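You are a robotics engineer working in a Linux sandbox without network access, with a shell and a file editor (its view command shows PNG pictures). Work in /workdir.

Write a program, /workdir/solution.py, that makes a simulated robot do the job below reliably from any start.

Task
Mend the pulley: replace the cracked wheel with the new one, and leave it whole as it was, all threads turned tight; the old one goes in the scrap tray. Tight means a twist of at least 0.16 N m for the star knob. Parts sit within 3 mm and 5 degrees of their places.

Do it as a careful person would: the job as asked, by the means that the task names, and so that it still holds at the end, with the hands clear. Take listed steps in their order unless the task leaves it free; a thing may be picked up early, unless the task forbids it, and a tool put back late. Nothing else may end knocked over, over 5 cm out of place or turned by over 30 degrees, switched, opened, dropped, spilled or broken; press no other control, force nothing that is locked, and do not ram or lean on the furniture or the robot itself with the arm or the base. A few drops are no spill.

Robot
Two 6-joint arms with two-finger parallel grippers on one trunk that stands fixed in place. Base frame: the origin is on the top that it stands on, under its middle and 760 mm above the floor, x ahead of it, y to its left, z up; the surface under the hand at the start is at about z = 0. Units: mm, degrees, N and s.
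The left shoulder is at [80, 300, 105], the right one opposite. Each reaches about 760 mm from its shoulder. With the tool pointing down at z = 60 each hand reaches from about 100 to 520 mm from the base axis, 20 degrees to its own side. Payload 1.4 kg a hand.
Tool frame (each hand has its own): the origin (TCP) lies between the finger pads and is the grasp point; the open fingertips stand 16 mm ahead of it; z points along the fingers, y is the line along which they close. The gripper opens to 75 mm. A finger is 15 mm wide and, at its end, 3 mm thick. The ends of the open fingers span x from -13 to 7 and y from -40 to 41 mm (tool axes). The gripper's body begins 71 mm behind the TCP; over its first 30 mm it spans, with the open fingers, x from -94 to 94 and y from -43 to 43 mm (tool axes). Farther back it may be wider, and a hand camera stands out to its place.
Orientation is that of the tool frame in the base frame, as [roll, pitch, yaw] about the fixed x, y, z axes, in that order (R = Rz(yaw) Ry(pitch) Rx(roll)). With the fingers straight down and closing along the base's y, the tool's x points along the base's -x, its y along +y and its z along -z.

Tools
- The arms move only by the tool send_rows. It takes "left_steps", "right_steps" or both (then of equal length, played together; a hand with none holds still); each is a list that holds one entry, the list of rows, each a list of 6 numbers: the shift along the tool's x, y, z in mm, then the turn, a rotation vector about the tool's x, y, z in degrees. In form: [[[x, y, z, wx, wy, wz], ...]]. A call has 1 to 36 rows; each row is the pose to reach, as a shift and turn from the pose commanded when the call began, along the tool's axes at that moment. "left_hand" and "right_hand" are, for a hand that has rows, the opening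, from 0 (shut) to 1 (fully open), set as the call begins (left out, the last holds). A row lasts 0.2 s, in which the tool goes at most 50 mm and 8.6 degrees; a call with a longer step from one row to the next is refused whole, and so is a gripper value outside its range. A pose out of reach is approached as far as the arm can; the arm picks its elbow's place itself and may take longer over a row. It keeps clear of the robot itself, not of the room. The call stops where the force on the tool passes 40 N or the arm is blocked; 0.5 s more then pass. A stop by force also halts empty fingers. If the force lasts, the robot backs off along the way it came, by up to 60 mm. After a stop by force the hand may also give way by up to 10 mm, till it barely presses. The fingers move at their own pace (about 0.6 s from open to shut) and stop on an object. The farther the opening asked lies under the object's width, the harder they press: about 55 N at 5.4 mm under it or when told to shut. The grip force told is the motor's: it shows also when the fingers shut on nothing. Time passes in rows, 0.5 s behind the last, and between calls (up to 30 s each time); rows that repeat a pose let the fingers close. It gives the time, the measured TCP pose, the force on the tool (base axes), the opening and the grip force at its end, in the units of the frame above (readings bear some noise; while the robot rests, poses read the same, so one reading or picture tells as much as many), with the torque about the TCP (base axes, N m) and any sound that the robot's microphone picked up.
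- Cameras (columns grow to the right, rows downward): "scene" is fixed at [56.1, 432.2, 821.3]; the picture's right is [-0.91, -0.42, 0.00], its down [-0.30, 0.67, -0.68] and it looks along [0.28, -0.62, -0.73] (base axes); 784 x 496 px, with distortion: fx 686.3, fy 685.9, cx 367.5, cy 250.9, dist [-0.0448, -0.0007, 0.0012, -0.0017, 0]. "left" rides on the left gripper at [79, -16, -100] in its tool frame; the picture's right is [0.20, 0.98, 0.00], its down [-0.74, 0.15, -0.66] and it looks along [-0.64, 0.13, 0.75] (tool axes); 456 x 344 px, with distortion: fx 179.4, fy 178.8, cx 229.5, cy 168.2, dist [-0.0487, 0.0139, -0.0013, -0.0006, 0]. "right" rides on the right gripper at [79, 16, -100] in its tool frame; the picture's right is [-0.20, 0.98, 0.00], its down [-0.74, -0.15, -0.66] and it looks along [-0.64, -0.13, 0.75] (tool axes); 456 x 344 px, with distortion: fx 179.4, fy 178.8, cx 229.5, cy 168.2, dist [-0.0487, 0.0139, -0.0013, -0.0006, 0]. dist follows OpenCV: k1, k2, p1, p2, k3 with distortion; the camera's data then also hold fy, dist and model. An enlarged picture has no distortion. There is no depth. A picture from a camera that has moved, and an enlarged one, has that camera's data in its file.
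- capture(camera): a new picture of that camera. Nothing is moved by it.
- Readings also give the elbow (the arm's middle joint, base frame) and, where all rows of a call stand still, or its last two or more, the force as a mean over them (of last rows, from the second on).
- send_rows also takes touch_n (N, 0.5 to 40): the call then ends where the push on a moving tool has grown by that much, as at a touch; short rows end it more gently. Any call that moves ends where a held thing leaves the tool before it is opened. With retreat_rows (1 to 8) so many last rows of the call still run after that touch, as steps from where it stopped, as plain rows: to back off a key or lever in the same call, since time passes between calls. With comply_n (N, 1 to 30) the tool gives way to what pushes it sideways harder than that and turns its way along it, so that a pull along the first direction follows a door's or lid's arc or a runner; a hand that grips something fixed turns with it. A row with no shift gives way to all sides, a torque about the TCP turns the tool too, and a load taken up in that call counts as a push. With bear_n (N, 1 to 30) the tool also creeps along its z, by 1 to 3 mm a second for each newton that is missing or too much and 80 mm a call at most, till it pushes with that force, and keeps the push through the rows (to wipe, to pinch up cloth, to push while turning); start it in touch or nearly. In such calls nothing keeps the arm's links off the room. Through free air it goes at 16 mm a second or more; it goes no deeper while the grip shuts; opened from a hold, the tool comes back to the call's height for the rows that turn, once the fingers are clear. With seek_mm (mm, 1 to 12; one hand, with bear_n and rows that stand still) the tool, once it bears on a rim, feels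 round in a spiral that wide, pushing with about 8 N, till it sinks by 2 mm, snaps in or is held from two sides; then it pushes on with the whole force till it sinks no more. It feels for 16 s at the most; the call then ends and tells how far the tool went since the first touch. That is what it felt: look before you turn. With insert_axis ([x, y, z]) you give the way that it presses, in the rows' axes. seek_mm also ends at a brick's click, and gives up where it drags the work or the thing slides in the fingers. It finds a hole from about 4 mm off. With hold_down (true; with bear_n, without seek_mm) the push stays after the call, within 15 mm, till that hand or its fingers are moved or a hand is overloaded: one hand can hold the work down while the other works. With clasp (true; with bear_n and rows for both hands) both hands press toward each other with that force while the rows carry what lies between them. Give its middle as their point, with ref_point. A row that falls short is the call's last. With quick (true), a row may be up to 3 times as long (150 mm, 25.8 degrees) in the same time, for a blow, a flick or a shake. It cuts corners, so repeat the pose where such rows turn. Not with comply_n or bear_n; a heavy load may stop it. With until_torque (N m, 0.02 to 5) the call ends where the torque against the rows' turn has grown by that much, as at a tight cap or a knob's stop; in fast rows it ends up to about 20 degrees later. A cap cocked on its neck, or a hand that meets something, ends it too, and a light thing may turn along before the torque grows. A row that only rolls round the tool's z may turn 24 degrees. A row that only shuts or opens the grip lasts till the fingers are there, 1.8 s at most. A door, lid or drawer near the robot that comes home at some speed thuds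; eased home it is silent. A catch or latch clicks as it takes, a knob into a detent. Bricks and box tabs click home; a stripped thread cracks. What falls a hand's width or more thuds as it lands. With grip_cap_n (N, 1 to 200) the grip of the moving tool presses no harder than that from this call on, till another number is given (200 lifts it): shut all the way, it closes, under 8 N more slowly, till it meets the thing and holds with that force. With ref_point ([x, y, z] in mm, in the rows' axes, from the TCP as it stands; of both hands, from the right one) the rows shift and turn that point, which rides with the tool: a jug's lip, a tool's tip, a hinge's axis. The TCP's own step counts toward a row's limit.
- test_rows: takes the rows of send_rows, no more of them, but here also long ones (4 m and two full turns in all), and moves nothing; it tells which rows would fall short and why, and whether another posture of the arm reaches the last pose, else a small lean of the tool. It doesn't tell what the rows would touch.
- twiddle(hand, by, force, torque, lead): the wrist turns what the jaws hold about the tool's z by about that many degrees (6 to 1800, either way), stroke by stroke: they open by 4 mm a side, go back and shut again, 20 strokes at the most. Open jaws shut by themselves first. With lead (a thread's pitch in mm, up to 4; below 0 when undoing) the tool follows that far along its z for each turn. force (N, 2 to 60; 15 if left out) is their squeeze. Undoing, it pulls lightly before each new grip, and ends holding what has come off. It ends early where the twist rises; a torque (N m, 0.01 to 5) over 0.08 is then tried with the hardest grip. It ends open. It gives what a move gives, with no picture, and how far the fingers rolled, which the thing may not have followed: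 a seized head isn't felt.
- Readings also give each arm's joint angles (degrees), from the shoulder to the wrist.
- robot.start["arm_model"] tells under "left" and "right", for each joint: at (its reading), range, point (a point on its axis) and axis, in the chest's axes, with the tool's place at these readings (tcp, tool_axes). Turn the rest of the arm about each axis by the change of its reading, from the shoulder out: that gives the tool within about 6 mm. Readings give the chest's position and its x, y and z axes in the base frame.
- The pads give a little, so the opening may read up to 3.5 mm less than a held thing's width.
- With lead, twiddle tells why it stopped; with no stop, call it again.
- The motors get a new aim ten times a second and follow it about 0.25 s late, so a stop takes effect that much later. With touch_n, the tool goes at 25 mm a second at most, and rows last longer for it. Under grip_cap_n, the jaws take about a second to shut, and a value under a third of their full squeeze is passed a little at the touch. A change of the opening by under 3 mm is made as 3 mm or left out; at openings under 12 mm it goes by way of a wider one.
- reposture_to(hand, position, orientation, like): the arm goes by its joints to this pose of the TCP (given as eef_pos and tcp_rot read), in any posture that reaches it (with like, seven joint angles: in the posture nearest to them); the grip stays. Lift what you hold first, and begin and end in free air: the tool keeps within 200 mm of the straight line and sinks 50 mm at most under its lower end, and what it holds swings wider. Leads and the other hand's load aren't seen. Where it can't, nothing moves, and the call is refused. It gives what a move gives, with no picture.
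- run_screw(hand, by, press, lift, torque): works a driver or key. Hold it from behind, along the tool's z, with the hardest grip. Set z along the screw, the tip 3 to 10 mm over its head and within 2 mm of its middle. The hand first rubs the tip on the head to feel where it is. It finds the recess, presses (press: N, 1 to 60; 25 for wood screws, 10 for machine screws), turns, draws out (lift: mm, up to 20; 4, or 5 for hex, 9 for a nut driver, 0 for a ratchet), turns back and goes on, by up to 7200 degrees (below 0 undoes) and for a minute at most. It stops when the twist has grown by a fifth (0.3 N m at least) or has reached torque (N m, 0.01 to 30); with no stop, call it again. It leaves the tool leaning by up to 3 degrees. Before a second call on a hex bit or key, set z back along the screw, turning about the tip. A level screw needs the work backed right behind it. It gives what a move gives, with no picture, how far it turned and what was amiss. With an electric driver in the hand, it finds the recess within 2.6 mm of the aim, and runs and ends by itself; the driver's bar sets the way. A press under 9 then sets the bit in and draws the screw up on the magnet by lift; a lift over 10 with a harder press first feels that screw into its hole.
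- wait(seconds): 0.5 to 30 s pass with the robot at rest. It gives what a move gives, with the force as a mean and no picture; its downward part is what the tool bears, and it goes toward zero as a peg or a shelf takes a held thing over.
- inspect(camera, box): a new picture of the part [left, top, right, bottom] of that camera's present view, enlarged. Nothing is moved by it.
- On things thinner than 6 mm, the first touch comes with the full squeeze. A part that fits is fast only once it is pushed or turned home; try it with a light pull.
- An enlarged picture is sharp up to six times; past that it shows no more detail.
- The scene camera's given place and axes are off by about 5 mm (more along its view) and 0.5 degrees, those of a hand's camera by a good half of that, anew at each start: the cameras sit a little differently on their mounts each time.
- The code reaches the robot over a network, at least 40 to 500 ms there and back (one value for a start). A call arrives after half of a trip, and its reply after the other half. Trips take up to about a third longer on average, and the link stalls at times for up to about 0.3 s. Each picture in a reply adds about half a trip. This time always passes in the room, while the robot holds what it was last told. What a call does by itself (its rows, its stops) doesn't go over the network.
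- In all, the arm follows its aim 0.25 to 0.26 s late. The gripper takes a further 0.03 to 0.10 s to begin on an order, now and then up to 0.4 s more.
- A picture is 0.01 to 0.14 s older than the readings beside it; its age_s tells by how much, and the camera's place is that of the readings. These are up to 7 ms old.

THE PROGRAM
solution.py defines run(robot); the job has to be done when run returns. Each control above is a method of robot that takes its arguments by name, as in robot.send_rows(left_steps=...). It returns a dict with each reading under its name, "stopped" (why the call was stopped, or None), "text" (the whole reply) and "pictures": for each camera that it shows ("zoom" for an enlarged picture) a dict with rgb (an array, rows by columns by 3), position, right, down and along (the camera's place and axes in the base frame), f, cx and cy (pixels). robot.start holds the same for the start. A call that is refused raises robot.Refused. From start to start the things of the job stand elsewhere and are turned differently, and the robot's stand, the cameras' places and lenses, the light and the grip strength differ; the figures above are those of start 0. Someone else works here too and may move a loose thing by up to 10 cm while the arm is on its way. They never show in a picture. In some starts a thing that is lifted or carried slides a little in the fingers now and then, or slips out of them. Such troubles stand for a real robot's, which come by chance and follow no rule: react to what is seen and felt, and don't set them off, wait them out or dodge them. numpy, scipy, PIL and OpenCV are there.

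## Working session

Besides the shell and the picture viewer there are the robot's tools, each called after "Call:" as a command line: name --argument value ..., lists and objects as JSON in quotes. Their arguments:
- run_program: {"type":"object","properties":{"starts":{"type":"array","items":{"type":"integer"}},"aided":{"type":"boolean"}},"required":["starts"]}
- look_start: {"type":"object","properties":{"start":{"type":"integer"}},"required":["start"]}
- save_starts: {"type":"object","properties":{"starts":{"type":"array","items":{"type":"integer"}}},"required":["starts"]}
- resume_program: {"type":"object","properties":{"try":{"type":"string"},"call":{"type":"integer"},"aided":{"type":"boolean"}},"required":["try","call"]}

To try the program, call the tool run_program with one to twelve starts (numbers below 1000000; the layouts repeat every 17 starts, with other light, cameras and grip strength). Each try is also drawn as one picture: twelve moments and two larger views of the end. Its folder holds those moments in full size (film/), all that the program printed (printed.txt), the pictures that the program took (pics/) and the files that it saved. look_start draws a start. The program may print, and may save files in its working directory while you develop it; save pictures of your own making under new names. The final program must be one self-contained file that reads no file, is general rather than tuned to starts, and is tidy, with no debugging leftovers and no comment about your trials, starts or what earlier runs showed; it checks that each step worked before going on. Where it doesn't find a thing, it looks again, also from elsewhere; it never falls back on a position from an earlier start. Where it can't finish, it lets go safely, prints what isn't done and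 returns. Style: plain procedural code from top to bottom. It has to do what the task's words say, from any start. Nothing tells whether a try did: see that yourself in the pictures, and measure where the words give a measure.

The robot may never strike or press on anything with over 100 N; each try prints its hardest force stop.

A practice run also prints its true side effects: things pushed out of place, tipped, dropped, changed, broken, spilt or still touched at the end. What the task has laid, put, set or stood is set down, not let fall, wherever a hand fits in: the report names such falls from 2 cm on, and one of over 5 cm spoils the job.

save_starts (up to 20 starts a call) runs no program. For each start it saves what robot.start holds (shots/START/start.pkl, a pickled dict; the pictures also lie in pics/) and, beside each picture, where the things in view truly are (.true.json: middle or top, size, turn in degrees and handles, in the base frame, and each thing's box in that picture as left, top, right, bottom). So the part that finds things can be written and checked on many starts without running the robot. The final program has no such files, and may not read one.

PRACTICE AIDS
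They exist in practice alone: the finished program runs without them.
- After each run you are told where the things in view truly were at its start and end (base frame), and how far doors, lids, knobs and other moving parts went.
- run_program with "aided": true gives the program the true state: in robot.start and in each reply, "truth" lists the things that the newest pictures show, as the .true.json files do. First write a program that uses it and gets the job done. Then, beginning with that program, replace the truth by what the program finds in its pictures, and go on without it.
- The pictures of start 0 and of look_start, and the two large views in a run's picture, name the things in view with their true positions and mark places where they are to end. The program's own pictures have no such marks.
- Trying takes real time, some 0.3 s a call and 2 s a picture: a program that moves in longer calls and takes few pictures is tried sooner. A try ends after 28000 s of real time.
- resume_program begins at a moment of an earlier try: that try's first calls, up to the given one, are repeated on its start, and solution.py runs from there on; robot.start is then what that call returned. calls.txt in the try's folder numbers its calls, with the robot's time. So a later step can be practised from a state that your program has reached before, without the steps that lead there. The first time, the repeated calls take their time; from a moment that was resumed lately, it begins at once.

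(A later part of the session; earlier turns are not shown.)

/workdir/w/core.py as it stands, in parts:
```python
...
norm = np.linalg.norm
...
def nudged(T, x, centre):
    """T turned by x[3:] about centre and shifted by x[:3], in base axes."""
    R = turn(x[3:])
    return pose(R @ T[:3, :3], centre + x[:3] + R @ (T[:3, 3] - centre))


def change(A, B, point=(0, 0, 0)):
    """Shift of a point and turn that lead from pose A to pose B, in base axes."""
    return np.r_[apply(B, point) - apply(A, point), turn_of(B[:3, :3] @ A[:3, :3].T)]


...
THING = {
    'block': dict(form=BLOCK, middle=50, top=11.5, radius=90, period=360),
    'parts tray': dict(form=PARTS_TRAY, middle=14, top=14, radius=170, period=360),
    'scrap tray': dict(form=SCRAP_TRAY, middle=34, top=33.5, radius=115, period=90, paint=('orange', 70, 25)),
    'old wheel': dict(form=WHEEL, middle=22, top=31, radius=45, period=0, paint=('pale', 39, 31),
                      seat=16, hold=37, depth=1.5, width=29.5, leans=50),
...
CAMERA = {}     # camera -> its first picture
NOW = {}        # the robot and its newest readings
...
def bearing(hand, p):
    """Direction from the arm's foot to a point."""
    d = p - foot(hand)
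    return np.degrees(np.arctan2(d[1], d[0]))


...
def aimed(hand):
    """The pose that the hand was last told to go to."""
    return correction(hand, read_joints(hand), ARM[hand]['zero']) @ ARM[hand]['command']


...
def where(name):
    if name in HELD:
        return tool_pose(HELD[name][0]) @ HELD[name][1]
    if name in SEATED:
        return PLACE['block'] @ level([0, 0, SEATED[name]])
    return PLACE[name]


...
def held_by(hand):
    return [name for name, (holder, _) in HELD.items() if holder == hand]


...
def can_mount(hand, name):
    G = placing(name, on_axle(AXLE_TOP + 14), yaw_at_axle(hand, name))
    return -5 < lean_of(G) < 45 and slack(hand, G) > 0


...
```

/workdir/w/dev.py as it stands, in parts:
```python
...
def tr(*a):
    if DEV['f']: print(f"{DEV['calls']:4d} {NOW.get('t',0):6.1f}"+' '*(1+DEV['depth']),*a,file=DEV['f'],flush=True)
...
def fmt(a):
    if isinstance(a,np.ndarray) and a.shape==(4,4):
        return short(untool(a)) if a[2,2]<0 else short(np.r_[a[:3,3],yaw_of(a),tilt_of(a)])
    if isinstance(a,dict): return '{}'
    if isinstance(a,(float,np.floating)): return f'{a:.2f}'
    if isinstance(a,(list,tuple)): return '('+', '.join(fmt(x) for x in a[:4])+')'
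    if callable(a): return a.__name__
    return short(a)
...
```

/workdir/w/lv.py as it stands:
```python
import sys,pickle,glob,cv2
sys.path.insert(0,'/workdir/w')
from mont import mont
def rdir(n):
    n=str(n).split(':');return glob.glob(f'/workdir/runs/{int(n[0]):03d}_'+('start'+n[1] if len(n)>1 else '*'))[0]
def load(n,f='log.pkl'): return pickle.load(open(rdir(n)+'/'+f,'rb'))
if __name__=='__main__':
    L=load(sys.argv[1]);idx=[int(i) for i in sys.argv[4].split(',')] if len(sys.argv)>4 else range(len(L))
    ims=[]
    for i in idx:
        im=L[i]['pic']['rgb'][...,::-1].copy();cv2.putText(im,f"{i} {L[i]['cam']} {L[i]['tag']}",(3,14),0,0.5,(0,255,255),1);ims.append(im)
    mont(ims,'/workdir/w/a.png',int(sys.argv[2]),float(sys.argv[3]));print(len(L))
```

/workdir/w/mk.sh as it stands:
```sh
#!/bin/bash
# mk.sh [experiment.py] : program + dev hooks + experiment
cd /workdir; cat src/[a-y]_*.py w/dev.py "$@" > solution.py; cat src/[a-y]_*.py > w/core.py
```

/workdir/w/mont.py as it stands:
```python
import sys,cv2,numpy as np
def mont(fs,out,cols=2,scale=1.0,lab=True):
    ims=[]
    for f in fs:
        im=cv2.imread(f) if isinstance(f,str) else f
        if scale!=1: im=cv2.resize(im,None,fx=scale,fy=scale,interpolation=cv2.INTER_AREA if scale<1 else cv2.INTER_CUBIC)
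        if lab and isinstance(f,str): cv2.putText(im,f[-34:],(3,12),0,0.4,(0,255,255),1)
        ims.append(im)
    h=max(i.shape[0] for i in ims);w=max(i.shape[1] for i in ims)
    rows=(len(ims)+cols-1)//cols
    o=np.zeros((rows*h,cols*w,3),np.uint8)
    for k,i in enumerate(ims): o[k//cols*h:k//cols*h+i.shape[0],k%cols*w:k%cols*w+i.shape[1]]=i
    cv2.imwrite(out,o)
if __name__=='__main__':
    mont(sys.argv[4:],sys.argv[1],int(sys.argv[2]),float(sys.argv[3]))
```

```bash
cd /workdir; cat src/k_knob.py src/y_job.py w/dev.py w/t14.py w/t15.py w/ed.py
```

```text
# ---------------------------------------------------------------- the knob

def stance(hand):
    """Lean and half the sweep with which a hand can turn the knob and lift it off."""
    p = on_axle(THREAD_TOP)
    for swing in (60, 45, 30, 15):
        for lean in (20, 25, 30, 15):
            ends = [gripping('knob', level(p), bearing(hand, p) + turned, lean) for turned in (-swing, swing)]
            if slack(hand, *ends, *[raised(G, 28) for G in ends]) > 3:
                return lean, swing
    raise RuntimeError('the knob is out of reach')


def round_knob(hand, turned, lean):
    return gripping('knob', level(on_axle(SEATED['knob'])), bearing(hand, on_axle(0)) + turned, lean)


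def regrip(hand, turned, lean, look, force):
    """Let go of the knob, go round it and take it anew, if asked after a look at how high it stands."""
    start, angle = aimed(hand), wrap(bearing(hand, on_axle(0)) + turned - heading(aimed(hand)))
    poses = [spun(start, on_axle(0), a) for a in np.linspace(0, angle, int(abs(angle) / 8) + 2)[1:-1]]
    if send(hand, [start] * 4 + poses + [round_knob(hand, turned, lean)] * 3, gap=60, grip_cap_n=200):
        raise Mishap('the hand was stopped on its way round the knob')
    if look:
        SEATED['knob'] = height_on_axle(hand, 'knob')
        close_in(hand, round_knob(hand, turned, lean))
    clasp(hand, 'knob', force)


def twist(hand, angle, rate=8, torque=0.2):
    """Turn the knob in the fingers, following its thread. Returns whether its resistance ended the turn."""
    start, before = aimed(hand), heading(tool_pose(hand))
    poses = [raised(spun(start, on_axle(0), a), a * PITCH / 360)
             for a in np.linspace(0, angle, int(np.ceil(abs(angle) / rate)) + 1)[1:]]
    stopped = send(hand, poses + poses[-1:], until_torque=torque)
    SEATED['knob'] += wrap(heading(tool_pose(hand)) - before) * PITCH / 360
    return bool(stopped)


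def unscrew(hand):
    """Undo the knob till it comes off in the hand."""
    lean, swing = stance(hand)
    reach_for(hand, 'knob', round_knob(hand, -swing, lean))
    for count in range(2700 // swing):
        regrip(hand, -swing, lean, count % 5 == 0, SQUEEZE if count == 0 else 20)
        blocked = twist(hand, 2 * swing, 8 if count else 3.5, 0.45)
        if SEATED['knob'] > THREAD_TOP - 1.7:
            if draw_up(hand, 12, 8):
                note('knob', HELD, (hand, inv(tool_pose(hand)) @ raised(where('knob'), 12)))
                return
            if blocked:
                twist(hand, -swing)
    release(hand, 'knob', SEATED, SEATED['knob'])
    raise RuntimeError('the knob does not come off')


def tighten(hand, lean, swing, idle):
    """Turn the knob on in small steps till its resistance has risen well over that of the free thread."""
    regrip(hand, swing / 2, lean, True, SQUEEZE)
    start = aimed(hand)
    for angle in np.arange(1.5, swing, 1.5):
        move(hand, spun(start, on_axle(0), -angle))
        if NOW[hand + '_torque'][2] > idle + 0.27:
            return True
    return False


def screw_down(hand):
    """Run the knob down on the cover and turn it tight."""
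    retire(OTHER[hand])
    (lean, swing), seat, idle = stance(hand), THING['knob']['seat'], []
    reach_for(hand, 'knob', round_knob(hand, swing, lean))
    for count in range(2700 // swing):
        regrip(hand, swing, lean, count % 5 == 0, 20)
        if not twist(hand, -2 * swing, 3.5 if SEATED['knob'] < seat + 2 else 8):
            idle.append(NOW[hand + '_torque'][2])
        elif tighten(hand, lean, swing, np.median(idle or [0.1])):
            release(hand, 'knob', SEATED, SEATED['knob'])
            if height_on_axle(hand, 'knob') > seat + 2:
                raise RuntimeError('the knob is stuck above its seat')
            return True
    release(hand, 'knob', SEATED, SEATED['knob'])
    raise RuntimeError('the knob does not get tight')


# ---------------------------------------------------------------- the job

def arrived(name, goal):
    if goal == 'block':
        return name in SEATED and (name == 'knob' or SEATED[name] == THING[name]['seat'])
    if name not in PLACE or tilt_of(PLACE[name]) > 10:
        return False
    inside = [40, 40] if goal == 'scrap tray' else [90, 140]
    return (np.abs(apply(inv(PLACE[goal]), PLACE[name][:3, 3]))[:2] < inside).all()


def bring(hand, name, goal):
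    """Bring a part to the block's axle or to a tray. One that has fallen badly is first set down where this hand can
    take it well."""
    if not arrived(name, goal):
        if name == 'knob' and name in SEATED:
            retire(OTHER[hand])
            unscrew(hand)
        elif name not in HELD:
            take(hand, name)
        if not held_by(hand):
            set_down(OTHER[hand], name, None)
            retire(OTHER[hand])
        elif goal == 'block' and can_mount(hand, name):
            mount(hand, name)
        else:
            set_down(hand, name, 'parts tray' if goal == 'block' else goal)
    return arrived(name, goal)


def look_round():
    """Find the new wheel and the trays, beginning in front of the arms."""
    for name, y in (('new wheel', 240), ('parts tray', 240), ('scrap tray', -240)):
        if name not in PLACE:
            note(name, LOST, np.array([350.0, y, 0]))
            find(name)
    return True


def check_scrap():
    """See that the old wheel still lies in the scrap tray."""
    if 'old wheel' not in HELD:
        look_over('right', PLACE['scrap tray'][:3, 3])
        confirm('right', 'scrap tray')
        confirm('right', 'old wheel')
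    return bring('right', 'old wheel', 'scrap tray')


def persist(step, *arguments):
    """Do a step till it has worked, looking for what is lost before each attempt."""
    for _ in range(14):
        try:
            for name in sorted(LOST, key=lambda name: name != 'block'):
                find(name)
            if step(*arguments):
                return
        except Mishap as mishap:
            print(f'Trying again: {mishap}.')
    raise RuntimeError('too many attempts have failed')


def stand_back():
    """Set down what is still held, and take both hands away."""
    for hand in ARM:
        try:
            for name in held_by(hand):
                lower(hand, where(name)[2, 3])
                release(hand, name, PLACE, where(name))
            if NOW[hand + '_grasp_force'] > 5:
                grip(hand, 65)
            retire(hand)
        except (Mishap, NOW['robot'].Refused) as trouble:
            print(f'The {hand} hand could not be taken away: {trouble}.')


STEPS = [('measure the arms at the block', survey),
         ('find the new wheel and the trays', look_round),
         ('take the knob off', bring, 'left', 'knob', 'parts tray'),
         ('take the cover off', bring, 'left', 'cover', 'parts tray'),
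         ('take the spacer off', bring, 'left', 'spacer', 'parts tray'),
         ('put the old wheel in the scrap tray', bring, 'right', 'old wheel', 'scrap tray'),
         ('fit the new wheel', bring, 'left', 'new wheel', 'block'),
         ('fit the spacer', bring, 'left', 'spacer', 'block'),
         ('fit the cover', bring, 'left', 'cover', 'block'),
         ('set the knob on', bring, 'left', 'knob', 'block'),
         ('turn the knob tight', screw_down, 'left'),
         ('check the scrap tray', check_scrap)]


def run(robot):
    set_up(robot)
    SEATED.update({name: THING[name]['seat'] for name in ('old wheel', 'spacer', 'cover', 'knob')})
    guesses = likely(CAMERA['scene'], 'block', np.array([280.0, 0, 0]), 200)
    LOST['block'] = guesses[0][:3, 3] * [1, 1, 0] if guesses else SPOTS[0]
    steps = list(STEPS)
    try:
        while steps:
            persist(*steps[0][1:])
            steps.pop(0)
        print('The pulley is mended.')
    except (RuntimeError, robot.Refused) as trouble:
        print(f'Stopped: {trouble}. Not done: {"; ".join(step[0] for step in steps)}.')
    stand_back()


# dev hooks
import pickle,time,traceback
np.set_printoptions(precision=1,suppress=True,linewidth=200)
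LOG=[];DEV={'calls':0,'depth':0,'f':None};SENT=[]
def tr(*a):
    if DEV['f']: print(f"{DEV['calls']:4d} {NOW.get('t',0):6.1f}"+' '*(1+DEV['depth']),*a,file=DEV['f'],flush=True)
def untool(T):
    y,l,s=Rotation.from_matrix(T[:3,:3]@np.diag([-1.,1,-1])).as_euler('ZYX',degrees=True)
    return np.r_[T[:3,3],y,-l,s]
def short(a): return ' '.join(str(a).split())
def fmt(a):
    if isinstance(a,np.ndarray) and a.shape==(4,4):
        return short(untool(a)) if a[2,2]<0 else short(np.r_[a[:3,3],yaw_of(a),tilt_of(a)])
    if isinstance(a,dict): return '{}'
    if isinstance(a,(float,np.floating)): return f'{a:.2f}'
    if isinstance(a,(list,tuple)): return '('+', '.join(fmt(x) for x in a[:4])+')'
    if callable(a): return a.__name__
    return short(a)
class Spy:
    def __init__(s,robot): s.r=robot;s.start=robot.start;s.Refused=robot.Refused
    def __getattr__(s,n):
        def f(**kw):
            r=getattr(s.r,n)(**kw);DEV['calls']+=1
            if n in('send_rows','wait'):
                extra=[l[:220] for l in r['text'].split('\n') if l and not l.startswith(('left_','right_','t:','chest','left joints allow','right joints allow'))]
                if extra: tr('!!',extra)
            return r
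        return f
def traced(name,quiet=False):
    g=globals()[name]
    def f(*a,**k):
        if not quiet: tr(name,*[fmt(x) for x in a])
        DEV['depth']+=1
        try: r=g(*a,**k)
        except Mishap as e:
            DEV['depth']-=1
            if not getattr(e,'told',0): tr('MISHAP',e);e.told=1
            raise
        DEV['depth']-=1
        if r is not None: tr('=>',name,*([fmt(x) for x in a] if quiet else []),fmt(r))
        return r
    f.__name__=name;globals()[name]=f
_picture=picture
def picture(camera,point,radius):
    p=_picture(camera,np.asarray(point,float),radius);p['id']=len(LOG)
    LOG.append(dict(pic=p,cam=camera,tag='',fits=[],state=(dict(PLACE),dict(SEATED),dict(HELD)),now={k:v for k,v in NOW.items() if k not in('robot','pictures','truth','arm_model')}));return p
def dump():
    for l in LOG: l['pic'].pop('smooth',None)
    pickle.dump(LOG,open('log.pkl','wb'));pickle.dump(ARM,open('arm.pkl','wb'));pickle.dump(SENT,open('sent.pkl','wb'))
_send=send
def send(hand,poses,gap=None,**o):
    before=read_pose(hand)
    try: return _send(hand,poses,gap,**o)
    finally:
        SENT.append((hand,before,ARM[hand]['command'].copy(),read_pose(hand),NOW[hand+'_ft_force'],NOW[hand+'_torque'],'',NOW['t']))
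        tr('. '+hand[0],fmt(tool_pose(hand)),'e',short(change(aimed(hand),tool_pose(hand))),'F',*NOW[hand+'_ft_force'],'Tz',NOW[hand+'_torque'][2],'g',NOW[hand+'_finger_gap'])
_fit=fit
def fit(pic,form,guess,sigma,pivot,span,turns=(0,),others=()):
    T,q=_fit(pic,form,guess,sigma,pivot,span,turns,others)
    n=[k for k,v in THING.items() if v['form'] is form];n=n[0] if n else 'block'
    if 'id' in pic: LOG[pic['id']]['fits'].append((n,T,q,guess,dict(SEATED)))
    tr(f"fit #{pic.get('id')} {pic.get('hand','scene')} {n} {q:.2f}",fmt(T),'d',short(change(guess,T,pivot)))
    return T,q
_painted=painted
def painted(pic,name,T):
    r=_painted(pic,name,T)
    if not r: tr('  not painted',name)
    return r
_best_of=best_of
def best_of(pics,name,poses):
    r=_best_of(pics,name,poses);tr('best_of',name,[p['id'] for p in pics],*[f'{q:.2f} {fmt(T)}' for q,T in r[:3]])
    for p in pics: LOG[p['id']]['fits']=[(name,r[0][1],r[0][0],r[0][1],dict(SEATED))]
    return r
_tumbled=tumbled
def tumbled(*a):
    f=DEV['f'];DEV['f']=None
    try: return _tumbled(*a)
    finally: DEV['f']=f
for _n in 'find travel reach_for take set_down mount unscrew screw_down tighten close_in lower draw_up release twist'.split(): traced(_n)
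for _n in 'watch height_on_axle calibrate stance examine grasp can_mount'.split(): traced(_n,True)
_persist=persist
def persist(step,*a):
    tr('STEP',step.__name__,*a)
    pause()
    pickle.dump(({k:globals()[k] for k in('ARM','PLACE','SEATED','HELD','LOST')},{c:{k:v for k,v in p.items() if k!='smooth'} for c,p in CAMERA.items()},DEV['calls'],DEV['step']),open(f"cp_{DEV['step']}.pkl",'wb'))
    DEV['step']+=1
    return _persist(globals()[step.__name__],*a)
_run=run
def run(robot):
    DEV.update(f=open('trace.txt','w'),step=0);t0=time.time()
    try:
        if RESUME:
            st,cam,DEV['calls'],DEV['step']=pickle.load(open(RESUME,'rb'));CAMERA.update(cam)
            for k,v in st.items(): globals()[k].update(v)
            NOW.update(robot.start,robot=Spy(robot))
            try:
                for s in STEPS[DEV['step']:]: persist(*s[1:])
            except RuntimeError as e: print('Stopped',e)
            stand_back()
        else: _run(Spy(robot))
    except Exception: tr(traceback.format_exc());raise
    finally: dump();print('wall',round(time.time()-t0),'t',NOW['t'],'calls',DEV['calls'])
RESUME=None
# offline: planning for all layouts
from ov import *
import core,pickle,json,glob,time
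np.set_printoptions(precision=0)
class R: pass
def untool(T):
    y,l,s=Rotation.from_matrix(T[:3,:3]@np.diag([-1.,1,-1])).as_euler('ZYX',degrees=True)
    return np.r_[T[:3,3],y,-l,s]
worst={}
def move(hand,*poses,**k):
    s=min(slack(hand,T) for T in poses);worst['s']=min(worst.get('s',99),s);ARM[hand]['command']=poses[-1]
core.move=move;core.aimed=lambda h:ARM[h]['command'];core.tool_pose=lambda h:ARM[h]['command'];core.take_up_sag=lambda h:None
for s in range(17):
    st=pickle.load(open(f'/workdir/shots/{s}/start.pkl','rb'));r=R();r.start=st;set_up(r)
    tr={t['name']:t for f in glob.glob(f'/workdir/shots/{s}/pics/*.true.json') for t in json.load(open(f))['things'] if 'centre' in t}
    for d in(PLACE,SEATED,HELD,LOST): d.clear()
    for n,tn in(('block','pulley cover'),('parts tray','left pulley parts tray'),('scrap tray',)*2,('new wheel',)*2):
        g=tr[tn];PLACE[n]=level(g['centre'][:2]+[4*(n=='new wheel')],g['yaw'])
    SEATED.update({'old wheel':16,'spacer':60,'cover':72,'knob':81})
    out=[f'{s} {stance("left")}'];t0=time.time()
    for _,f,*a in STEPS:
        if f is not bring: continue
        h,n,goal=a;worst.clear()
        if goal!='block': retire(OTHER[h])
        G=grasp(h,n)
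        if n=='knob' and n in SEATED: l,sw=stance(h);G=round_knob(h,sw,l)
        travel(h,G,60);ARM[h]['command']=G
        note(n,HELD,(h,inv(G)@where(n)))
        if goal!='block':
            move(h,raised(G,AXLE_TOP+8-where(n)[2,3]));U=resting_pose(h,n,goal);travel(h,raised(U,20));move(h,U);note(n,PLACE,where(n));x=(inv(PLACE[goal])@PLACE[n])[:2,3]
        else:
            way=bearing('right',on_axle(0));station('right',tool_at(on_axle(0)+turn([0,0,way])@[-150,0,190],way,40))
            travel(h,placing(n,on_axle(110),yaw_at_axle(h,n)));move(h,over_axle(n,THING[n]['seat']));note(n,SEATED,THING[n]['seat']);x=''
        travel(h,aimed(h))
        out.append(f"{n[:3]} y{wrap(heading(G)-bearing(h,G[:3,3])):.0f} l{untool(G)[4]:.0f} s{worst['s']:.0f}{x}")
    print(' | '.join(out),round(time.time()-t0,1))
# offline: leads + tumbled on logged wide pictures.  t15.py RUN:start name idx,..
from ov import *
import core,time
np.set_printoptions(precision=1)
def setstate(run,l):
    core.ARM.update(load(run,'arm.pkl'));core.NOW.update(l['now'])
    for d,v in zip((PLACE,SEATED,HELD),l['state']): d.clear();d.update(v)
if __name__=='__main__':
  ims=[]
  for arg in sys.argv[1:]:
    run,name,idx=arg.split('/');L=load(run)
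    for i in map(int,idx.split(',')):
        l=L[i];setstate(run,l);pic=l['pic'];t0=time.time()
        a=pic['along']+((228-pic['cx'])*pic['right']+(172-pic['cy'])*pic['down'])/pic['f'];spot=pic['position']-a*pic['position'][2]/a[2]
        gs=leads(pic,name,spot);print(run,i,name,len(gs),round(time.time()-t0,1));th=[];txt=''
        for g in gs:
            r=best_of([pic],name,tumbled(pic,name,g));print('   ',g[:3,3],[(round(q,2),T[:3,3],round(tilt_of(T))) for q,T in r[:2]],round(time.time()-t0,1))
            th.append((THING[name]['form'],r[0][1]));txt+=f'{r[0][0]:.2f} '
        ims.append(draw(pic,th,2,(),txt))
  mont(ims,'/workdir/w/a.png',3,0.5)
import re
def edit(p,*pairs):
    p='/workdir/src/'+p;s=open(p).read()
    for a,b in pairs:
        assert a in s,(p,a)
        s=s.replace(a,b)
    open(p,'w').write(s)
def swap(p,name,new):
    p='/workdir/src/'+p;s=open(p).read();m=re.search(r'^def %s\(.*?(?=^\S|\Z)'%name,s,re.S|re.M);assert m,name
    tail='\n\n\n' if m.end()<len(s) else '\n'
    open(p,'w').write(s[:m.start()]+(new.strip('\n')+tail if new.strip() else '')+s[m.end():])
```

```bash
cd /workdir/w; nproc; grep -n "'tip'" ../src/*.py; time python3 t15.py 15:113/spacer/41,43 15:110/knob/85 15:110/cover/73 14:100/spacer/58; cat ov.py
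```

```text
2
15:113 41 spacer 2 0.0
    [300.   29.7  39. ] [(np.float64(0.93), array([274.9,  52.1,  75.2]), 68), (np.float64(0.92), array([274.9,  52. ,  75.2]), 68)] 3.0
    [420.  -47.5  39. ] [(np.float64(0.99), array([435.7, -52.4,  33.9]), 123), (np.float64(0.94), array([353.2,  14.6,  96.6]), 27)] 6.4
15:113 43 spacer 4 0.0
    [565.1 -47.5  39. ] [(np.float64(0.74), array([556.1, -49.6,  36.8]), 17), (np.float64(0.0), array([586.2, -66.1,  27.8]), 148)] 3.2
    [562.8 -68.5  39. ] [(np.float64(0.89), array([475.4,   1.3,  84.9]), 33), (np.float64(0.72), array([563.3, -59.3,  31.2]), 18)] 6.5
    [398.2 -42.8  39. ] [(np.float64(0.98), array([360.8,  12.7, 105.7]), 153), (np.float64(0.77), array([395.6, -47.3,  46.7]), 125)] 8.9
    [626.6  82.7  39. ] [(np.float64(0.99), array([582. ,  92.9,  57.3]), 33), (np.float64(0.99), array([580.3,  93.2,  58.3]), 33)] 11.6
15:110 85 knob 1 0.0
    [254.2 174.1  31. ] [(np.float64(0.89), array([270.8, 166.9,   2.7]), 1), (np.float64(0.89), array([270.9, 166.7,   2.6]), 1)] 4.1
15:110 73 cover 3 5.2
    [191.9 201.   12.7] [(np.float64(0.98), array([191.9, 201. ,  12.8]), 1), (np.float64(0.98), array([191.9, 201. ,  12.8]), 1)] 8.6
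    [280.9  98.9 -34.4] [(np.float64(0.0), array([309.5,  75.4, -67.2]), 55), (np.float64(0.0), array([308.1,  80.5, -61.2]), 56)] 12.0
    [357.4  10.6  96.2] [(np.float64(0.98), array([397.1, -45. ,  97.6]), 39), (np.float64(0.95), array([394.7, -45.2,  94.8]), 38)] 16.5
14:100 58 spacer 2 0.0
    [312.5 225.6  39. ] [(np.float64(1.0), array([330.5, 222.4,  22.3]), 1), (np.float64(1.0), array([350.1, 219. ,  10.5]), 130)] 1.8
    [229.3  79.4  39. ] [(np.float64(0.96), array([190.1, 127. ,  88.1]), 51), (np.float64(0.95), array([187. , 122.7,  90.7]), 49)] 4.1
import sys;sys.path.insert(0,'/workdir/w')
from core import *
from lv import load
from mont import mont
np.set_printoptions(precision=2,suppress=True,linewidth=200)
def draw(pic,things,s=2,others=(),txt=''):
    im=cv2.resize(pic['rgb'][...,::-1],None,fx=s,fy=s,interpolation=cv2.INTER_CUBIC)
    for i,(m,T) in enumerate(things):
        E=outline(pic,m,T,[t for j,t in enumerate(things) if j!=i]+list(others))
        for u in project(pic,apply(T,E[:,:3])):
            cv2.circle(im,tuple(np.rint(((u+.5)*s-.5)*8).astype(int)),8,[(0,255,0),(255,0,255),(0,255,255),(255,255,0),(255,255,255)][i%5],-1,cv2.LINE_AA,3)
    cv2.putText(im,txt,(3,14),0,0.5,(0,255,255),1)
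    return im
real	0m43.584s
user	0m43.512s
sys	0m0.380s
```

View /workdir/w/a.png

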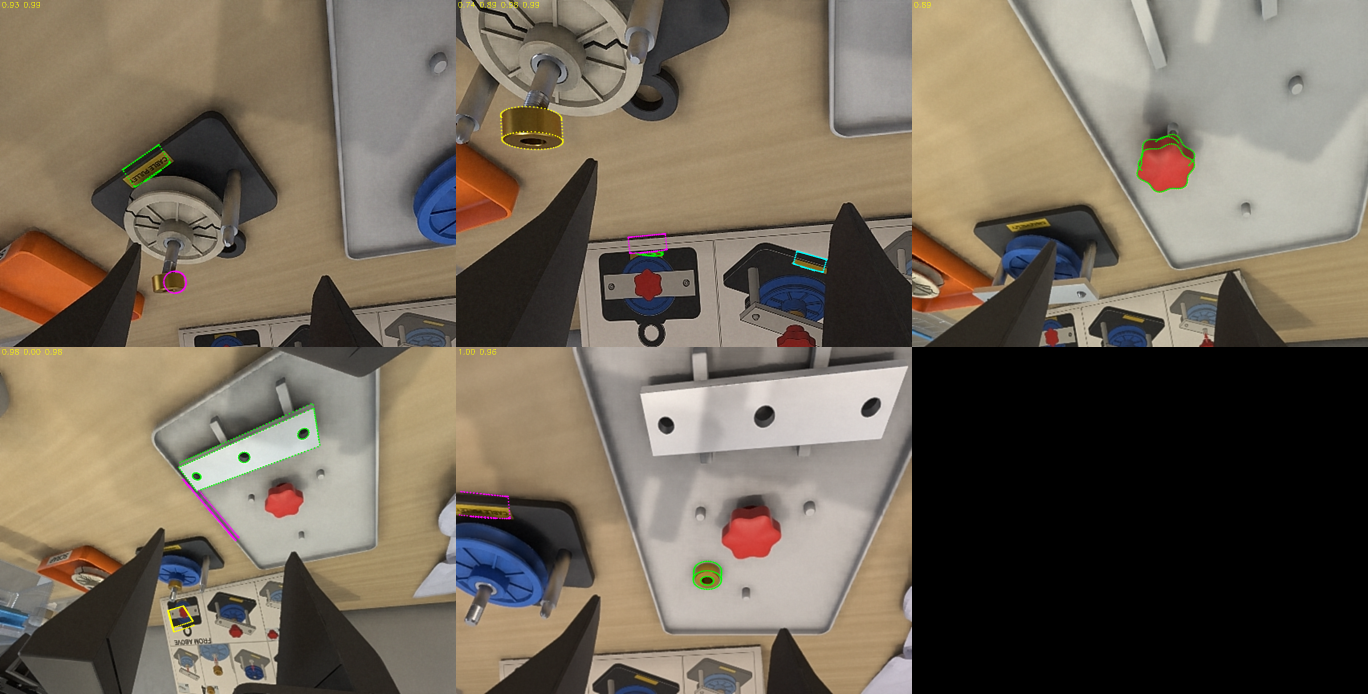

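```bash
cd /workdir/w; sed -i 's/G=grasp(h,n)$/c,G=grasp(h,n)/; s/{n\[:3\]} y/{n[:3]} c{c:.0f} y/' t14.py; python3 - <<'E'
s=open('t14.py').read()
s=s.replace("            way=bearing('right'","            assert can_mount(h,n),(s,n)\n            way=bearing('right'")
open('t14.py','w').write(s)
E
time python3 t14.py
```

```text
0 (20, 60) | kno c0 y60 l20 s5[  0. -20.] | cov c1 y-33 l20 s19[   0. -100.] | spa c0 y-3 l20 s22[60. 20.] | old c0 y-3 l20 s17[ 0. -0.] | new c0 y-1 l20 s15 | spa c0 y5 l20 s23 | cov c1 y-64 l20 s20 | kno c0 y-28 l20 s19 15.6
1 (20, 60) | kno c0 y60 l20 s5[  0. -20.] | cov c0 y-3 l20 s29[   0. -100.] | spa c0 y-4 l20 s22[60. 20.] | old c0 y4 l20 s17[-0.  0.] | new c0 y2 l20 s17 | spa c0 y5 l20 s29 | cov c1 y-60 l20 s29 | kno c0 y-29 l20 s26 14.5
2 (20, 60) | kno c0 y60 l20 s5[  0. -20.] | cov c1 y-61 l20 s15[   0. -100.] | spa c0 y-1 l20 s22[60. 20.] | old c0 y4 l20 s17[-0.  0.] | new c0 y0 l20 s17 | spa c0 y5 l20 s29 | cov c1 y-58 l20 s15 | kno c0 y-26 l20 s15 12.8
3 (20, 60) | kno c0 y60 l20 s5[  0. -20.] | cov c0 y-25 l20 s21[   0. -100.] | spa c0 y5 l20 s21[60. 20.] | old c0 y5 l20 s17[0. 0.] | new c0 y-3 l20 s17 | spa c0 y5 l20 s29 | cov c1 y-63 l20 s21 | kno c1 y-35 l20 s27 13.9
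4 (25, 60) | kno c0 y60 l25 s5[  0. -20.] | cov c1 y-57 l20 s5[   0. -100.] | spa c0 y3 l20 s20[60. 20.] | old c0 y6 l20 s17[0. 0.] | new c0 y7 l20 s11 | spa c0 y5 l20 s20 | cov c1 y-50 l20 s5 | kno c0 y-22 l20 s5 13.4
5 (20, 60) | kno c0 y60 l20 s5[  0. -20.] | cov c1 y-69 l20 s15[   0. -100.] | spa c0 y6 l20 s21[60. 20.] | old c0 y-2 l20 s17[0. 0.] | new c0 y-4 l20 s17 | spa c0 y5 l20 s30 | cov c1 y-71 l20 s16 | kno c1 y-34 l20 s15 14.4
6 (20, 60) | kno c0 y60 l20 s5[ -0. -20.] | cov c1 y-58 l20 s19[  -0. -100.] | spa c0 y2 l20 s23[60. 20.] | old c0 y1 l20 s17[0. 0.] | new c0 y2 l20 s17 | spa c0 y5 l20 s30 | cov c1 y-57 l20 s20 | kno c0 y-23 l20 s19 13.3
7 (20, 60) | kno c0 y60 l20 s5[ -0. -20.] | cov c0 y-16 l20 s22[   0. -100.] | spa c0 y-1 l20 s23[60. 20.] | old c0 y5 l20 s17[0. 0.] | new c0 y4 l20 s17 | spa c0 y5 l20 s30 | cov c1 y-53 l20 s23 | kno c0 y-26 l20 s28 19.7
8 (20, 60) | kno c0 y60 l20 s5[  0. -20.] | cov c1 y-50 l20 s17[  -0. -100.] | spa c0 y-4 l20 s23[60. 20.] | old c0 y7 l20 s17[0. 0.] | new c0 y-0 l20 s17 | spa c0 y5 l20 s26 | cov c1 y-57 l20 s17 | kno c0 y-29 l20 s17 15.9
9 (20, 60) | kno c0 y60 l20 s5[  0. -20.] | cov c1 y-32 l20 s20[   0. -100.] | spa c0 y-2 l20 s21[60. 20.] | old c0 y-2 l20 s17[0. 0.] | new c0 y6 l20 s17 | spa c0 y-5 l20 s30 | cov c1 y-81 l20 s21 | kno c1 y-42 l20 s27 14.1
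10 (25, 60) | kno c0 y60 l25 s5[  0. -20.] | cov c1 y-45 l20 s11[   0. -100.] | spa c0 y-0 l20 s20[60. 20.] | old c0 y3 l20 s17[-0.  0.] | new c0 y7 l20 s11 | spa c0 y5 l20 s20 | cov c1 y-49 l20 s11 | kno c0 y-10 l20 s11 14.6
11 (20, 60) | kno c0 y60 l20 s5[  0. -20.] | cov c1 y-39 l20 s20[   0. -100.] | spa c0 y6 l20 s22[-60.  20.] | old c0 y5 l20 s17[0. 0.] | new c0 y0 l20 s17 | spa c0 y5 l20 s26 | cov c2 y-90 l20 s21 | kno c1 y-44 l20 s20 14.1
12 (25, 60) | kno c0 y60 l25 s5[  0. -20.] | cov c1 y-39 l20 s15[   0. -100.] | spa c0 y7 l20 s21[60. 20.] | old c0 y-5 l20 s17[-0.  0.] | new c0 y-5 l20 s12 | spa c0 y5 l20 s21 | cov c1 y-71 l20 s16 | kno c1 y-33 l20 s15 12.8
13 (20, 60) | kno c0 y60 l20 s5[ -0. -20.] | cov c0 y-16 l20 s25[  -0. -100.] | spa c0 y-1 l20 s22[60. 20.] | old c0 y-5 l20 s17[-0.  0.] | new c0 y-7 l20 s17 | spa c0 y-5 l20 s29 | cov c1 y-76 l20 s25 | kno c1 y-41 l20 s27 14.3
14 (20, 60) | kno c0 y60 l20 s5[  0. -20.] | cov c0 y-30 l20 s18[   0. -100.] | spa c0 y0 l20 s17[60. 20.] | old c0 y6 l20 s17[0. 0.] | new c0 y6 l20 s17 | spa c0 y-5 l20 s30 | cov c1 y-77 l20 s18 | kno c1 y-40 l20 s27 13.6
15 (20, 60) | kno c0 y60 l20 s5[  0. -20.] | cov c1 y-57 l20 s18[   0. -100.] | spa c0 y3 l20 s20[-60.  20.] | old c0 y6 l20 s17[-0.  0.] | new c0 y3 l20 s17 | spa c0 y5 l20 s29 | cov c1 y-86 l20 s19 | kno c1 y-37 l20 s18 14.7
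16 (20, 60) | kno c0 y60 l20 s5[  0. -20.] | cov c0 y-18 l20 s23[   0. -100.] | spa c0 y-3 l20 s29[-60.  20.] | old c0 y-0 l20 s17[0. 0.] | new c0 y-3 l20 s14 | spa c1 y-25 l20 s29 | cov c1 y-37 l20 s28 | kno c0 y-13 l20 s26 14.2
real	4m6.304s
user	3m41.847s
sys	0m24.523s
```

```bash
cd /workdir; cat > w/stress.py <<'E'


# practice only: the hand lets go of a carried part once per carry, to exercise the recovery
DROP={'rng':None,'step':-1,'left':None,'last':None}
CHANCE=0.7
_send2=send
def send(hand,poses,gap=None,**o):
    if DROP['rng'] is None: DROP['rng']=np.random.default_rng(int(CAMERA['scene']['rgb'].sum())%100000)
    if DROP['step']!=DEV['step']:
        DROP['step']=DEV['step'];DROP['left']=DROP['rng'].uniform(15,90) if DROP['rng'].random()<CHANCE else None
    if not held_by(hand) or DROP['left'] is None or gap is not None: return _send2(hand,poses,gap,**o)
    last,out=aimed(hand),[]
    for T in poses:
        d=norm(T[:3,3]-last[:3,3])
        if d>DROP['left']:
            out.append(nudged(last,change(last,T)*DROP['left']/d,last[:3,3]));DROP['left']=None
            name=held_by(hand)[0]
            _send2(hand,out,gap,**o)
            tr('DROP',name,fmt(where(name)))
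            still={hand+'_steps':[[[0]*6]*3]}
            NOW['robot'].send_rows(**still,**{hand+'_hand':min(1,(THING[name]['width']+8)/75)})
            return _send2(hand,[aimed(hand)]*3,0)
        DROP['left']-=d;out.append(T);last=T
    return _send2(hand,poses,gap,**o)
E
w/mk.sh w/stress.py; python3 -c "import solution"
```

```text
(no output)
```

Call:
run_program --starts '[115,116,117,118,119,120,121,122,123,124,125,126]'

```text
start 115: the program ran to its end; ended at 1947 s after 814 calls; force stops 0; side effects: none; picture: runs/016_start115/film.png
truly, at the start (base frame, mm): pulley block middle [291.0, 1.0, 48.0], turned -71.0 degrees; new wheel middle [442.0, 255.0, 26.0], turned -89.0 degrees; pulley cover middle [272.0, -5.0, 76.0], turned -71.0 degrees; star knob middle [272.0, -5.0, 95.0], turned -71.0 degrees; cracked wheel middle [272.0, -5.0, 38.0], turned -71.0 degrees; scrap tray top [434.0, -212.0, 4.0], turned -83.0 degrees; table box left latch middle [337.0, -377.0, 119.0], turned to 148.0 degrees (shut 0.0, open 150.0); left pulley parts tray middle [367.0, 253.0, 8.0], turned -89.0 degrees; scrap tray middle [434.0, -212.0, 17.0], turned -83.0 degrees; storage box middle [340.0, -550.0, 80.0], turned -89.0 degrees; tee shirt middle [536.0, 510.0, 22.0], its own corners (two of the hem, then the upper outer ends) [[791.0, 396.0, 3.0], [790.0, 559.0, 9.0], [446.0, 605.0, 35.0], [435.0, 403.0, 46.0]], the middle of its top edge [315.0, 514.0, 8.0], 34% lying open; table box carry handle middle [587.0, -540.0, 18.0], turned to -0.0 degrees (shut 0.0, open 92.0); box lid middle [600.0, -540.0, 7.0], turned -92.0 degrees; green t-shirt middle [113.0, -530.0, 30.0], its own corners (two of the hem, then the upper outer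 ends) [[36.0, -509.0, 2.0], [102.0, -559.0, 5.0], [101.0, -616.0, 1.0], [58.0, -441.0, 1.0]], the middle of its top edge [212.0, -555.0, 9.0], 18% lying open; cable pulley leaflet middle [665.0, 5.0, 133.0], turned -96.0 degrees; shorts middle [539.0, 709.0, 10.0], its own corners (two of the hem, then the upper outer ends) [[277.0, 806.0, 2.0], [327.0, 575.0, 2.0], [792.0, 638.0, 14.0], [737.0, 836.0, 2.0]], the middle of its top edge [772.0, 720.0, 6.0], 49% lying open
truly, at the end (base frame, mm): pulley block middle [289.0, 2.0, 48.0], turned -70.0 degrees; new wheel middle [270.0, -4.0, 38.0], turned -134.0 degrees; pulley cover middle [271.0, -5.0, 76.0], turned -70.0 degrees; star knob middle [271.0, -5.0, 95.0], turned -37.0 degrees; cracked wheel middle [433.0, -213.0, 26.0], turned -106.0 degrees; scrap tray top [434.0, -212.0, 4.0], turned -83.0 degrees; table box left latch middle [337.0, -377.0, 119.0], turned to 148.0 degrees (shut 0.0, open 150.0); left pulley parts tray middle [367.0, 253.0, 8.0], turned -89.0 degrees; scrap tray middle [434.0, -212.0, 17.0], turned -83.0 degrees; storage box middle [340.0, -550.0, 80.0], turned -89.0 degrees; green t-shirt middle [113.0, -530.0, 30.0], its own corners (two of the hem, then the upper outer ends) [[36.0, -509.0, 2.0], [102.0, -559.0, 5.0], [101.0, -616.0, 1.0], [58.0, -441.0, 1.0]], the middle of its top edge [212.0, -555.0, 9.0], 18% lying open; tee shirt middle [536.0, 510.0, 22.0], its own corners (two of the hem, then the upper outer ends) [[791.0, 396.0, 3.0], [790.0, 559.0, 9.0], [446.0, 605.0, 35.0], [435.0, 403.0, 46.0]], the middle of its top edge [315.0, 514.0, 8.0], 34% lying open; table box carry handle middle [587.0, -540.0, 18.0], turned to -0.0 degrees (shut 0.0, open 92.0); table box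 right latch middle [343.0, -723.0, 119.0], turned to 148.0 degrees (shut 0.0, open 150.0); box lid middle [600.0, -540.0, 7.0], turned -92.0 degrees
truly, parts that move: table box left latch turns from 0 (shut) to 150 (open) degrees: 148 at the start, 148 to 148 on the way, 148 at the end; table box carry handle turns from 0 (shut) to 92 (open) degrees: -0 at the start, -0 to -0 on the way, -0 at the end; table box right latch turns from 0 (shut) to 150 (open) degrees: 148 at the start, 148 to 148 on the way, 148 at the end
Trying again: the cover slipped out of the fingers.
Trying again: the cover is not where it was.
Trying again: the spacer slipped out of the fingers.
Trying again: the old wheel slipped out of the fingers.
Trying again: the new wheel slipped out of the fingers.
Trying again: the spacer slipped out of the fingers.
Trying again: the cover slipped out of the fingers.
Trying again: the cover is not where it was.
Trying again: the cover is not where it was.
Trying again: the cover slipped out of the fingers.
Trying again: the knob slipped out of the fingers.
The pulley is mended.
wall 5173 t 1946.6 calls 814

start 116: the program ran to its end; ended at 625 s after 227 calls; force stops 0; side effects: none; picture: runs/016_start116/film.png
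truly, at the start (base frame, mm): pulley block middle [222.0, -13.0, 48.0], turned -95.0 degrees; new wheel middle [365.0, 256.0, 26.0], turned -92.0 degrees; pulley cover middle [202.0, -11.0, 76.0], turned -95.0 degrees; star knob middle [202.0, -11.0, 95.0], turned -95.0 degrees; cracked wheel middle [202.0, -11.0, 38.0], turned -95.0 degrees; scrap tray top [330.0, -243.0, 4.0], turned -109.0 degrees; scrap tray middle [330.0, -243.0, 17.0], turned -109.0 degrees; left pulley parts tray middle [290.0, 259.0, 8.0], turned -92.0 degrees; table box left latch middle [237.0, -377.0, 119.0], turned to 148.0 degrees (shut 0.0, open 150.0); tee shirt middle [436.0, 510.0, 22.0], its own corners (two of the hem, then the upper outer ends) [[691.0, 396.0, 3.0], [690.0, 559.0, 9.0], [346.0, 605.0, 35.0], [335.0, 403.0, 46.0]], the middle of its top edge [215.0, 514.0, 8.0], 34% lying open; table box carry handle middle [487.0, -540.0, 18.0], turned to -0.0 degrees (shut 0.0, open 92.0); box lid middle [500.0, -540.0, 7.0], turned -92.0 degrees; storage box middle [240.0, -550.0, 80.0], turned -89.0 degrees; cable pulley leaflet middle [616.0, -18.0, 133.0], turned -88.0 degrees; shorts middle [439.0, 709.0, 10.0], its own corners (two of the hem, then the upper outer ends) [[177.0, 806.0, 2.0], [227.0, 575.0, 2.0], [692.0, 638.0, 14.0], [637.0, 836.0, 2.0]], the middle of its top edge [672.0, 720.0, 6.0], 49% lying open
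truly, at the end (base frame, mm): pulley block middle [222.0, -13.0, 48.0], turned -95.0 degrees; new wheel middle [365.0, 256.0, 26.0], turned -92.0 degrees; pulley cover middle [202.0, -11.0, 76.0], turned -95.0 degrees; star knob middle [235.0, 156.0, 23.0], turned -2.0 degrees; cracked wheel middle [202.0, -11.0, 38.0], turned -95.0 degrees; scrap tray top [330.0, -243.0, 4.0], turned -109.0 degrees; table box left latch middle [166.0, -413.0, 119.0], turned to 148.0 degrees (shut 0.0, open 150.0); left pulley parts tray middle [290.0, 259.0, 8.0], turned -92.0 degrees; scrap tray middle [330.0, -243.0, 17.0], turned -109.0 degrees; storage box middle [209.0, -581.0, 80.0], turned -76.0 degrees; tee shirt middle [436.0, 510.0, 22.0], its own corners (two of the hem, then the upper outer ends) [[691.0, 396.0, 3.0], [690.0, 559.0, 9.0], [346.0, 605.0, 35.0], [335.0, 403.0, 46.0]], the middle of its top edge [215.0, 514.0, 8.0], 34% lying open; green t-shirt middle [13.0, -530.0, 30.0], its own corners (two of the hem, then the upper outer ends) [[-64.0, -509.0, 2.0], [2.0, -559.0, 5.0], [1.0, -616.0, 1.0], [-42.0, -441.0, 1.0]], the middle of its top edge [111.0, -555.0, 10.0], 18% lying open; table box carry handle middle [487.0, -540.0, 18.0], turned to -0.0 degrees (shut 0.0, open 92.0); box lid middle [500.0, -540.0, 7.0], turned -92.0 degrees; table box right latch middle [251.0, -749.0, 119.0], turned to 148.0 degrees (shut 0.0, open 150.0)
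truly, parts that move: table box left latch turns from 0 (shut) to 150 (open) degrees: 148 at the start, 148 to 148 on the way, 148 at the end; table box carry handle turns from 0 (shut) to 92 (open) degrees: -0 at the start, -0 to -0 on the way, -0 at the end; table box right latch turns from 0 (shut) to 150 (open) degrees: 148 at the start, 148 to 148 on the way, 148 at the end
Trying again: the knob slipped out of the fingers.
Stopped: the knob is nowhere to be seen. Not done: take the knob off; take the cover off; take the spacer off; put the old wheel in the scrap tray; fit the new wheel; fit the spacer; fit the cover; set the knob on; turn the knob tight; check the scrap tray.
wall 1662 t 624.5 calls 227

start 117: the program ran to its end; ended at 655 s after 263 calls; force stops 0; side effects: none; picture: runs/016_start117/film.png
truly, at the start (base frame, mm): pulley block middle [319.0, 14.0, 48.0], turned -106.0 degrees; new wheel middle [405.0, 235.0, 26.0], turned -98.0 degrees; pulley cover middle [301.0, 20.0, 76.0], turned -106.0 degrees; star knob middle [301.0, 20.0, 95.0], turned -106.0 degrees; cracked wheel middle [301.0, 20.0, 38.0], turned -106.0 degrees; left pulley parts tray middle [331.0, 246.0, 8.0], turned -98.0 degrees; table box left latch middle [287.0, -377.0, 119.0], turned to 148.0 degrees (shut 0.0, open 150.0); scrap tray middle [304.0, -227.0, 17.0], turned -104.0 degrees; tee shirt middle [486.0, 510.0, 22.0], its own corners (two of the hem, then the upper outer ends) [[741.0, 396.0, 3.0], [740.0, 559.0, 9.0], [396.0, 605.0, 35.0], [385.0, 403.0, 46.0]], the middle of its top edge [265.0, 514.0, 8.0], 34% lying open; storage box middle [290.0, -550.0, 80.0], turned -89.0 degrees; table box carry handle middle [537.0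, -540.0, 18.0], turned to -0.0 degrees (shut 0.0, open 92.0); box lid middle [550.0, -540.0, 7.0], turned -92.0 degrees; cable pulley leaflet middle [617.0, 31.0, 133.0], turned -91.0 degrees; shorts middle [489.0, 709.0, 10.0], its own corners (two of the hem, then the upper outer ends) [[227.0, 806.0, 2.0], [277.0, 575.0, 2.0], [742.0, 638.0, 14.0], [687.0, 836.0, 2.0]], the middle of its top edge [722.0, 720.0, 6.0], 49% lying open
truly, at the end (base frame, mm): pulley block middle [319.0, 14.0, 48.0], turned -106.0 degrees; new wheel middle [405.0, 235.0, 26.0], turned -98.0 degrees; pulley cover middle [301.0, 20.0, 76.0], turned -106.0 degrees; star knob middle [110.0, 108.0, 14.0], turned -68.0 degrees; cracked wheel middle [301.0, 20.0, 38.0], turned -106.0 degrees; scrap tray top [304.0, -227.0, 4.0], turned -104.0 degrees; table box left latch middle [266.0, -397.0, 119.0], turned to 148.0 degrees (shut 0.0, open 150.0); left pulley parts tray middle [331.0, 246.0, 8.0], turned -98.0 degrees; scrap tray middle [304.0, -227.0, 17.0], turned -104.0 degrees; storage box middle [284.0, -570.0, 80.0], turned -84.0 degrees; green t-shirt middle [63.0, -530.0, 30.0], its own corners (two of the hem, then the upper outer ends) [[-14.0, -509.0, 2.0], [52.0, -559.0, 5.0], [51.0, -616.0, 1.0], [8.0, -441.0, 1.0]], the middle of its top edge [162.0, -555.0, 9.0], 18% lying open; tee shirt middle [486.0, 510.0, 22.0], its own corners (two of the hem, then the upper outer ends) [[741.0, 396.0, 3.0], [740.0, 559.0, 9.0], [396.0, 605.0, 35.0], [385.0, 403.0, 46.0]], the middle of its top edge [265.0, 514.0, 8.0], 34% lying open; table box carry handle middle [537.0, -540.0, 18.0], turned to -0.0 degrees (shut 0.0, open 92.0); box lid middle [550.0, -540.0, 7.0], turned -92.0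 degrees; cable pulley leaflet middle [617.0, 31.0, 133.0], turned -91.0 degrees; table box right latch middle [303.0, -742.0, 119.0], turned to 148.0 degrees (shut 0.0, open 150.0)
truly, parts that move: table box left latch turns from 0 (shut) to 150 (open) degrees: 148 at the start, 148 to 148 on the way, 148 at the end; table box carry handle turns from 0 (shut) to 92 (open) degrees: -0 at the start, -0 to -0 on the way, -0 at the end; table box right latch turns from 0 (shut) to 150 (open) degrees: 148 at the start, 148 to 148 on the way, 148 at the end
Trying again: the block is not where it was.
Trying again: the knob slipped out of the fingers.
Stopped: the knob is nowhere to be seen. Not done: take the knob off; take the cover off; take the spacer off; put the old wheel in the scrap tray; fit the new wheel; fit the spacer; fit the cover; set the knob on; turn the knob tight; check the scrap tray.
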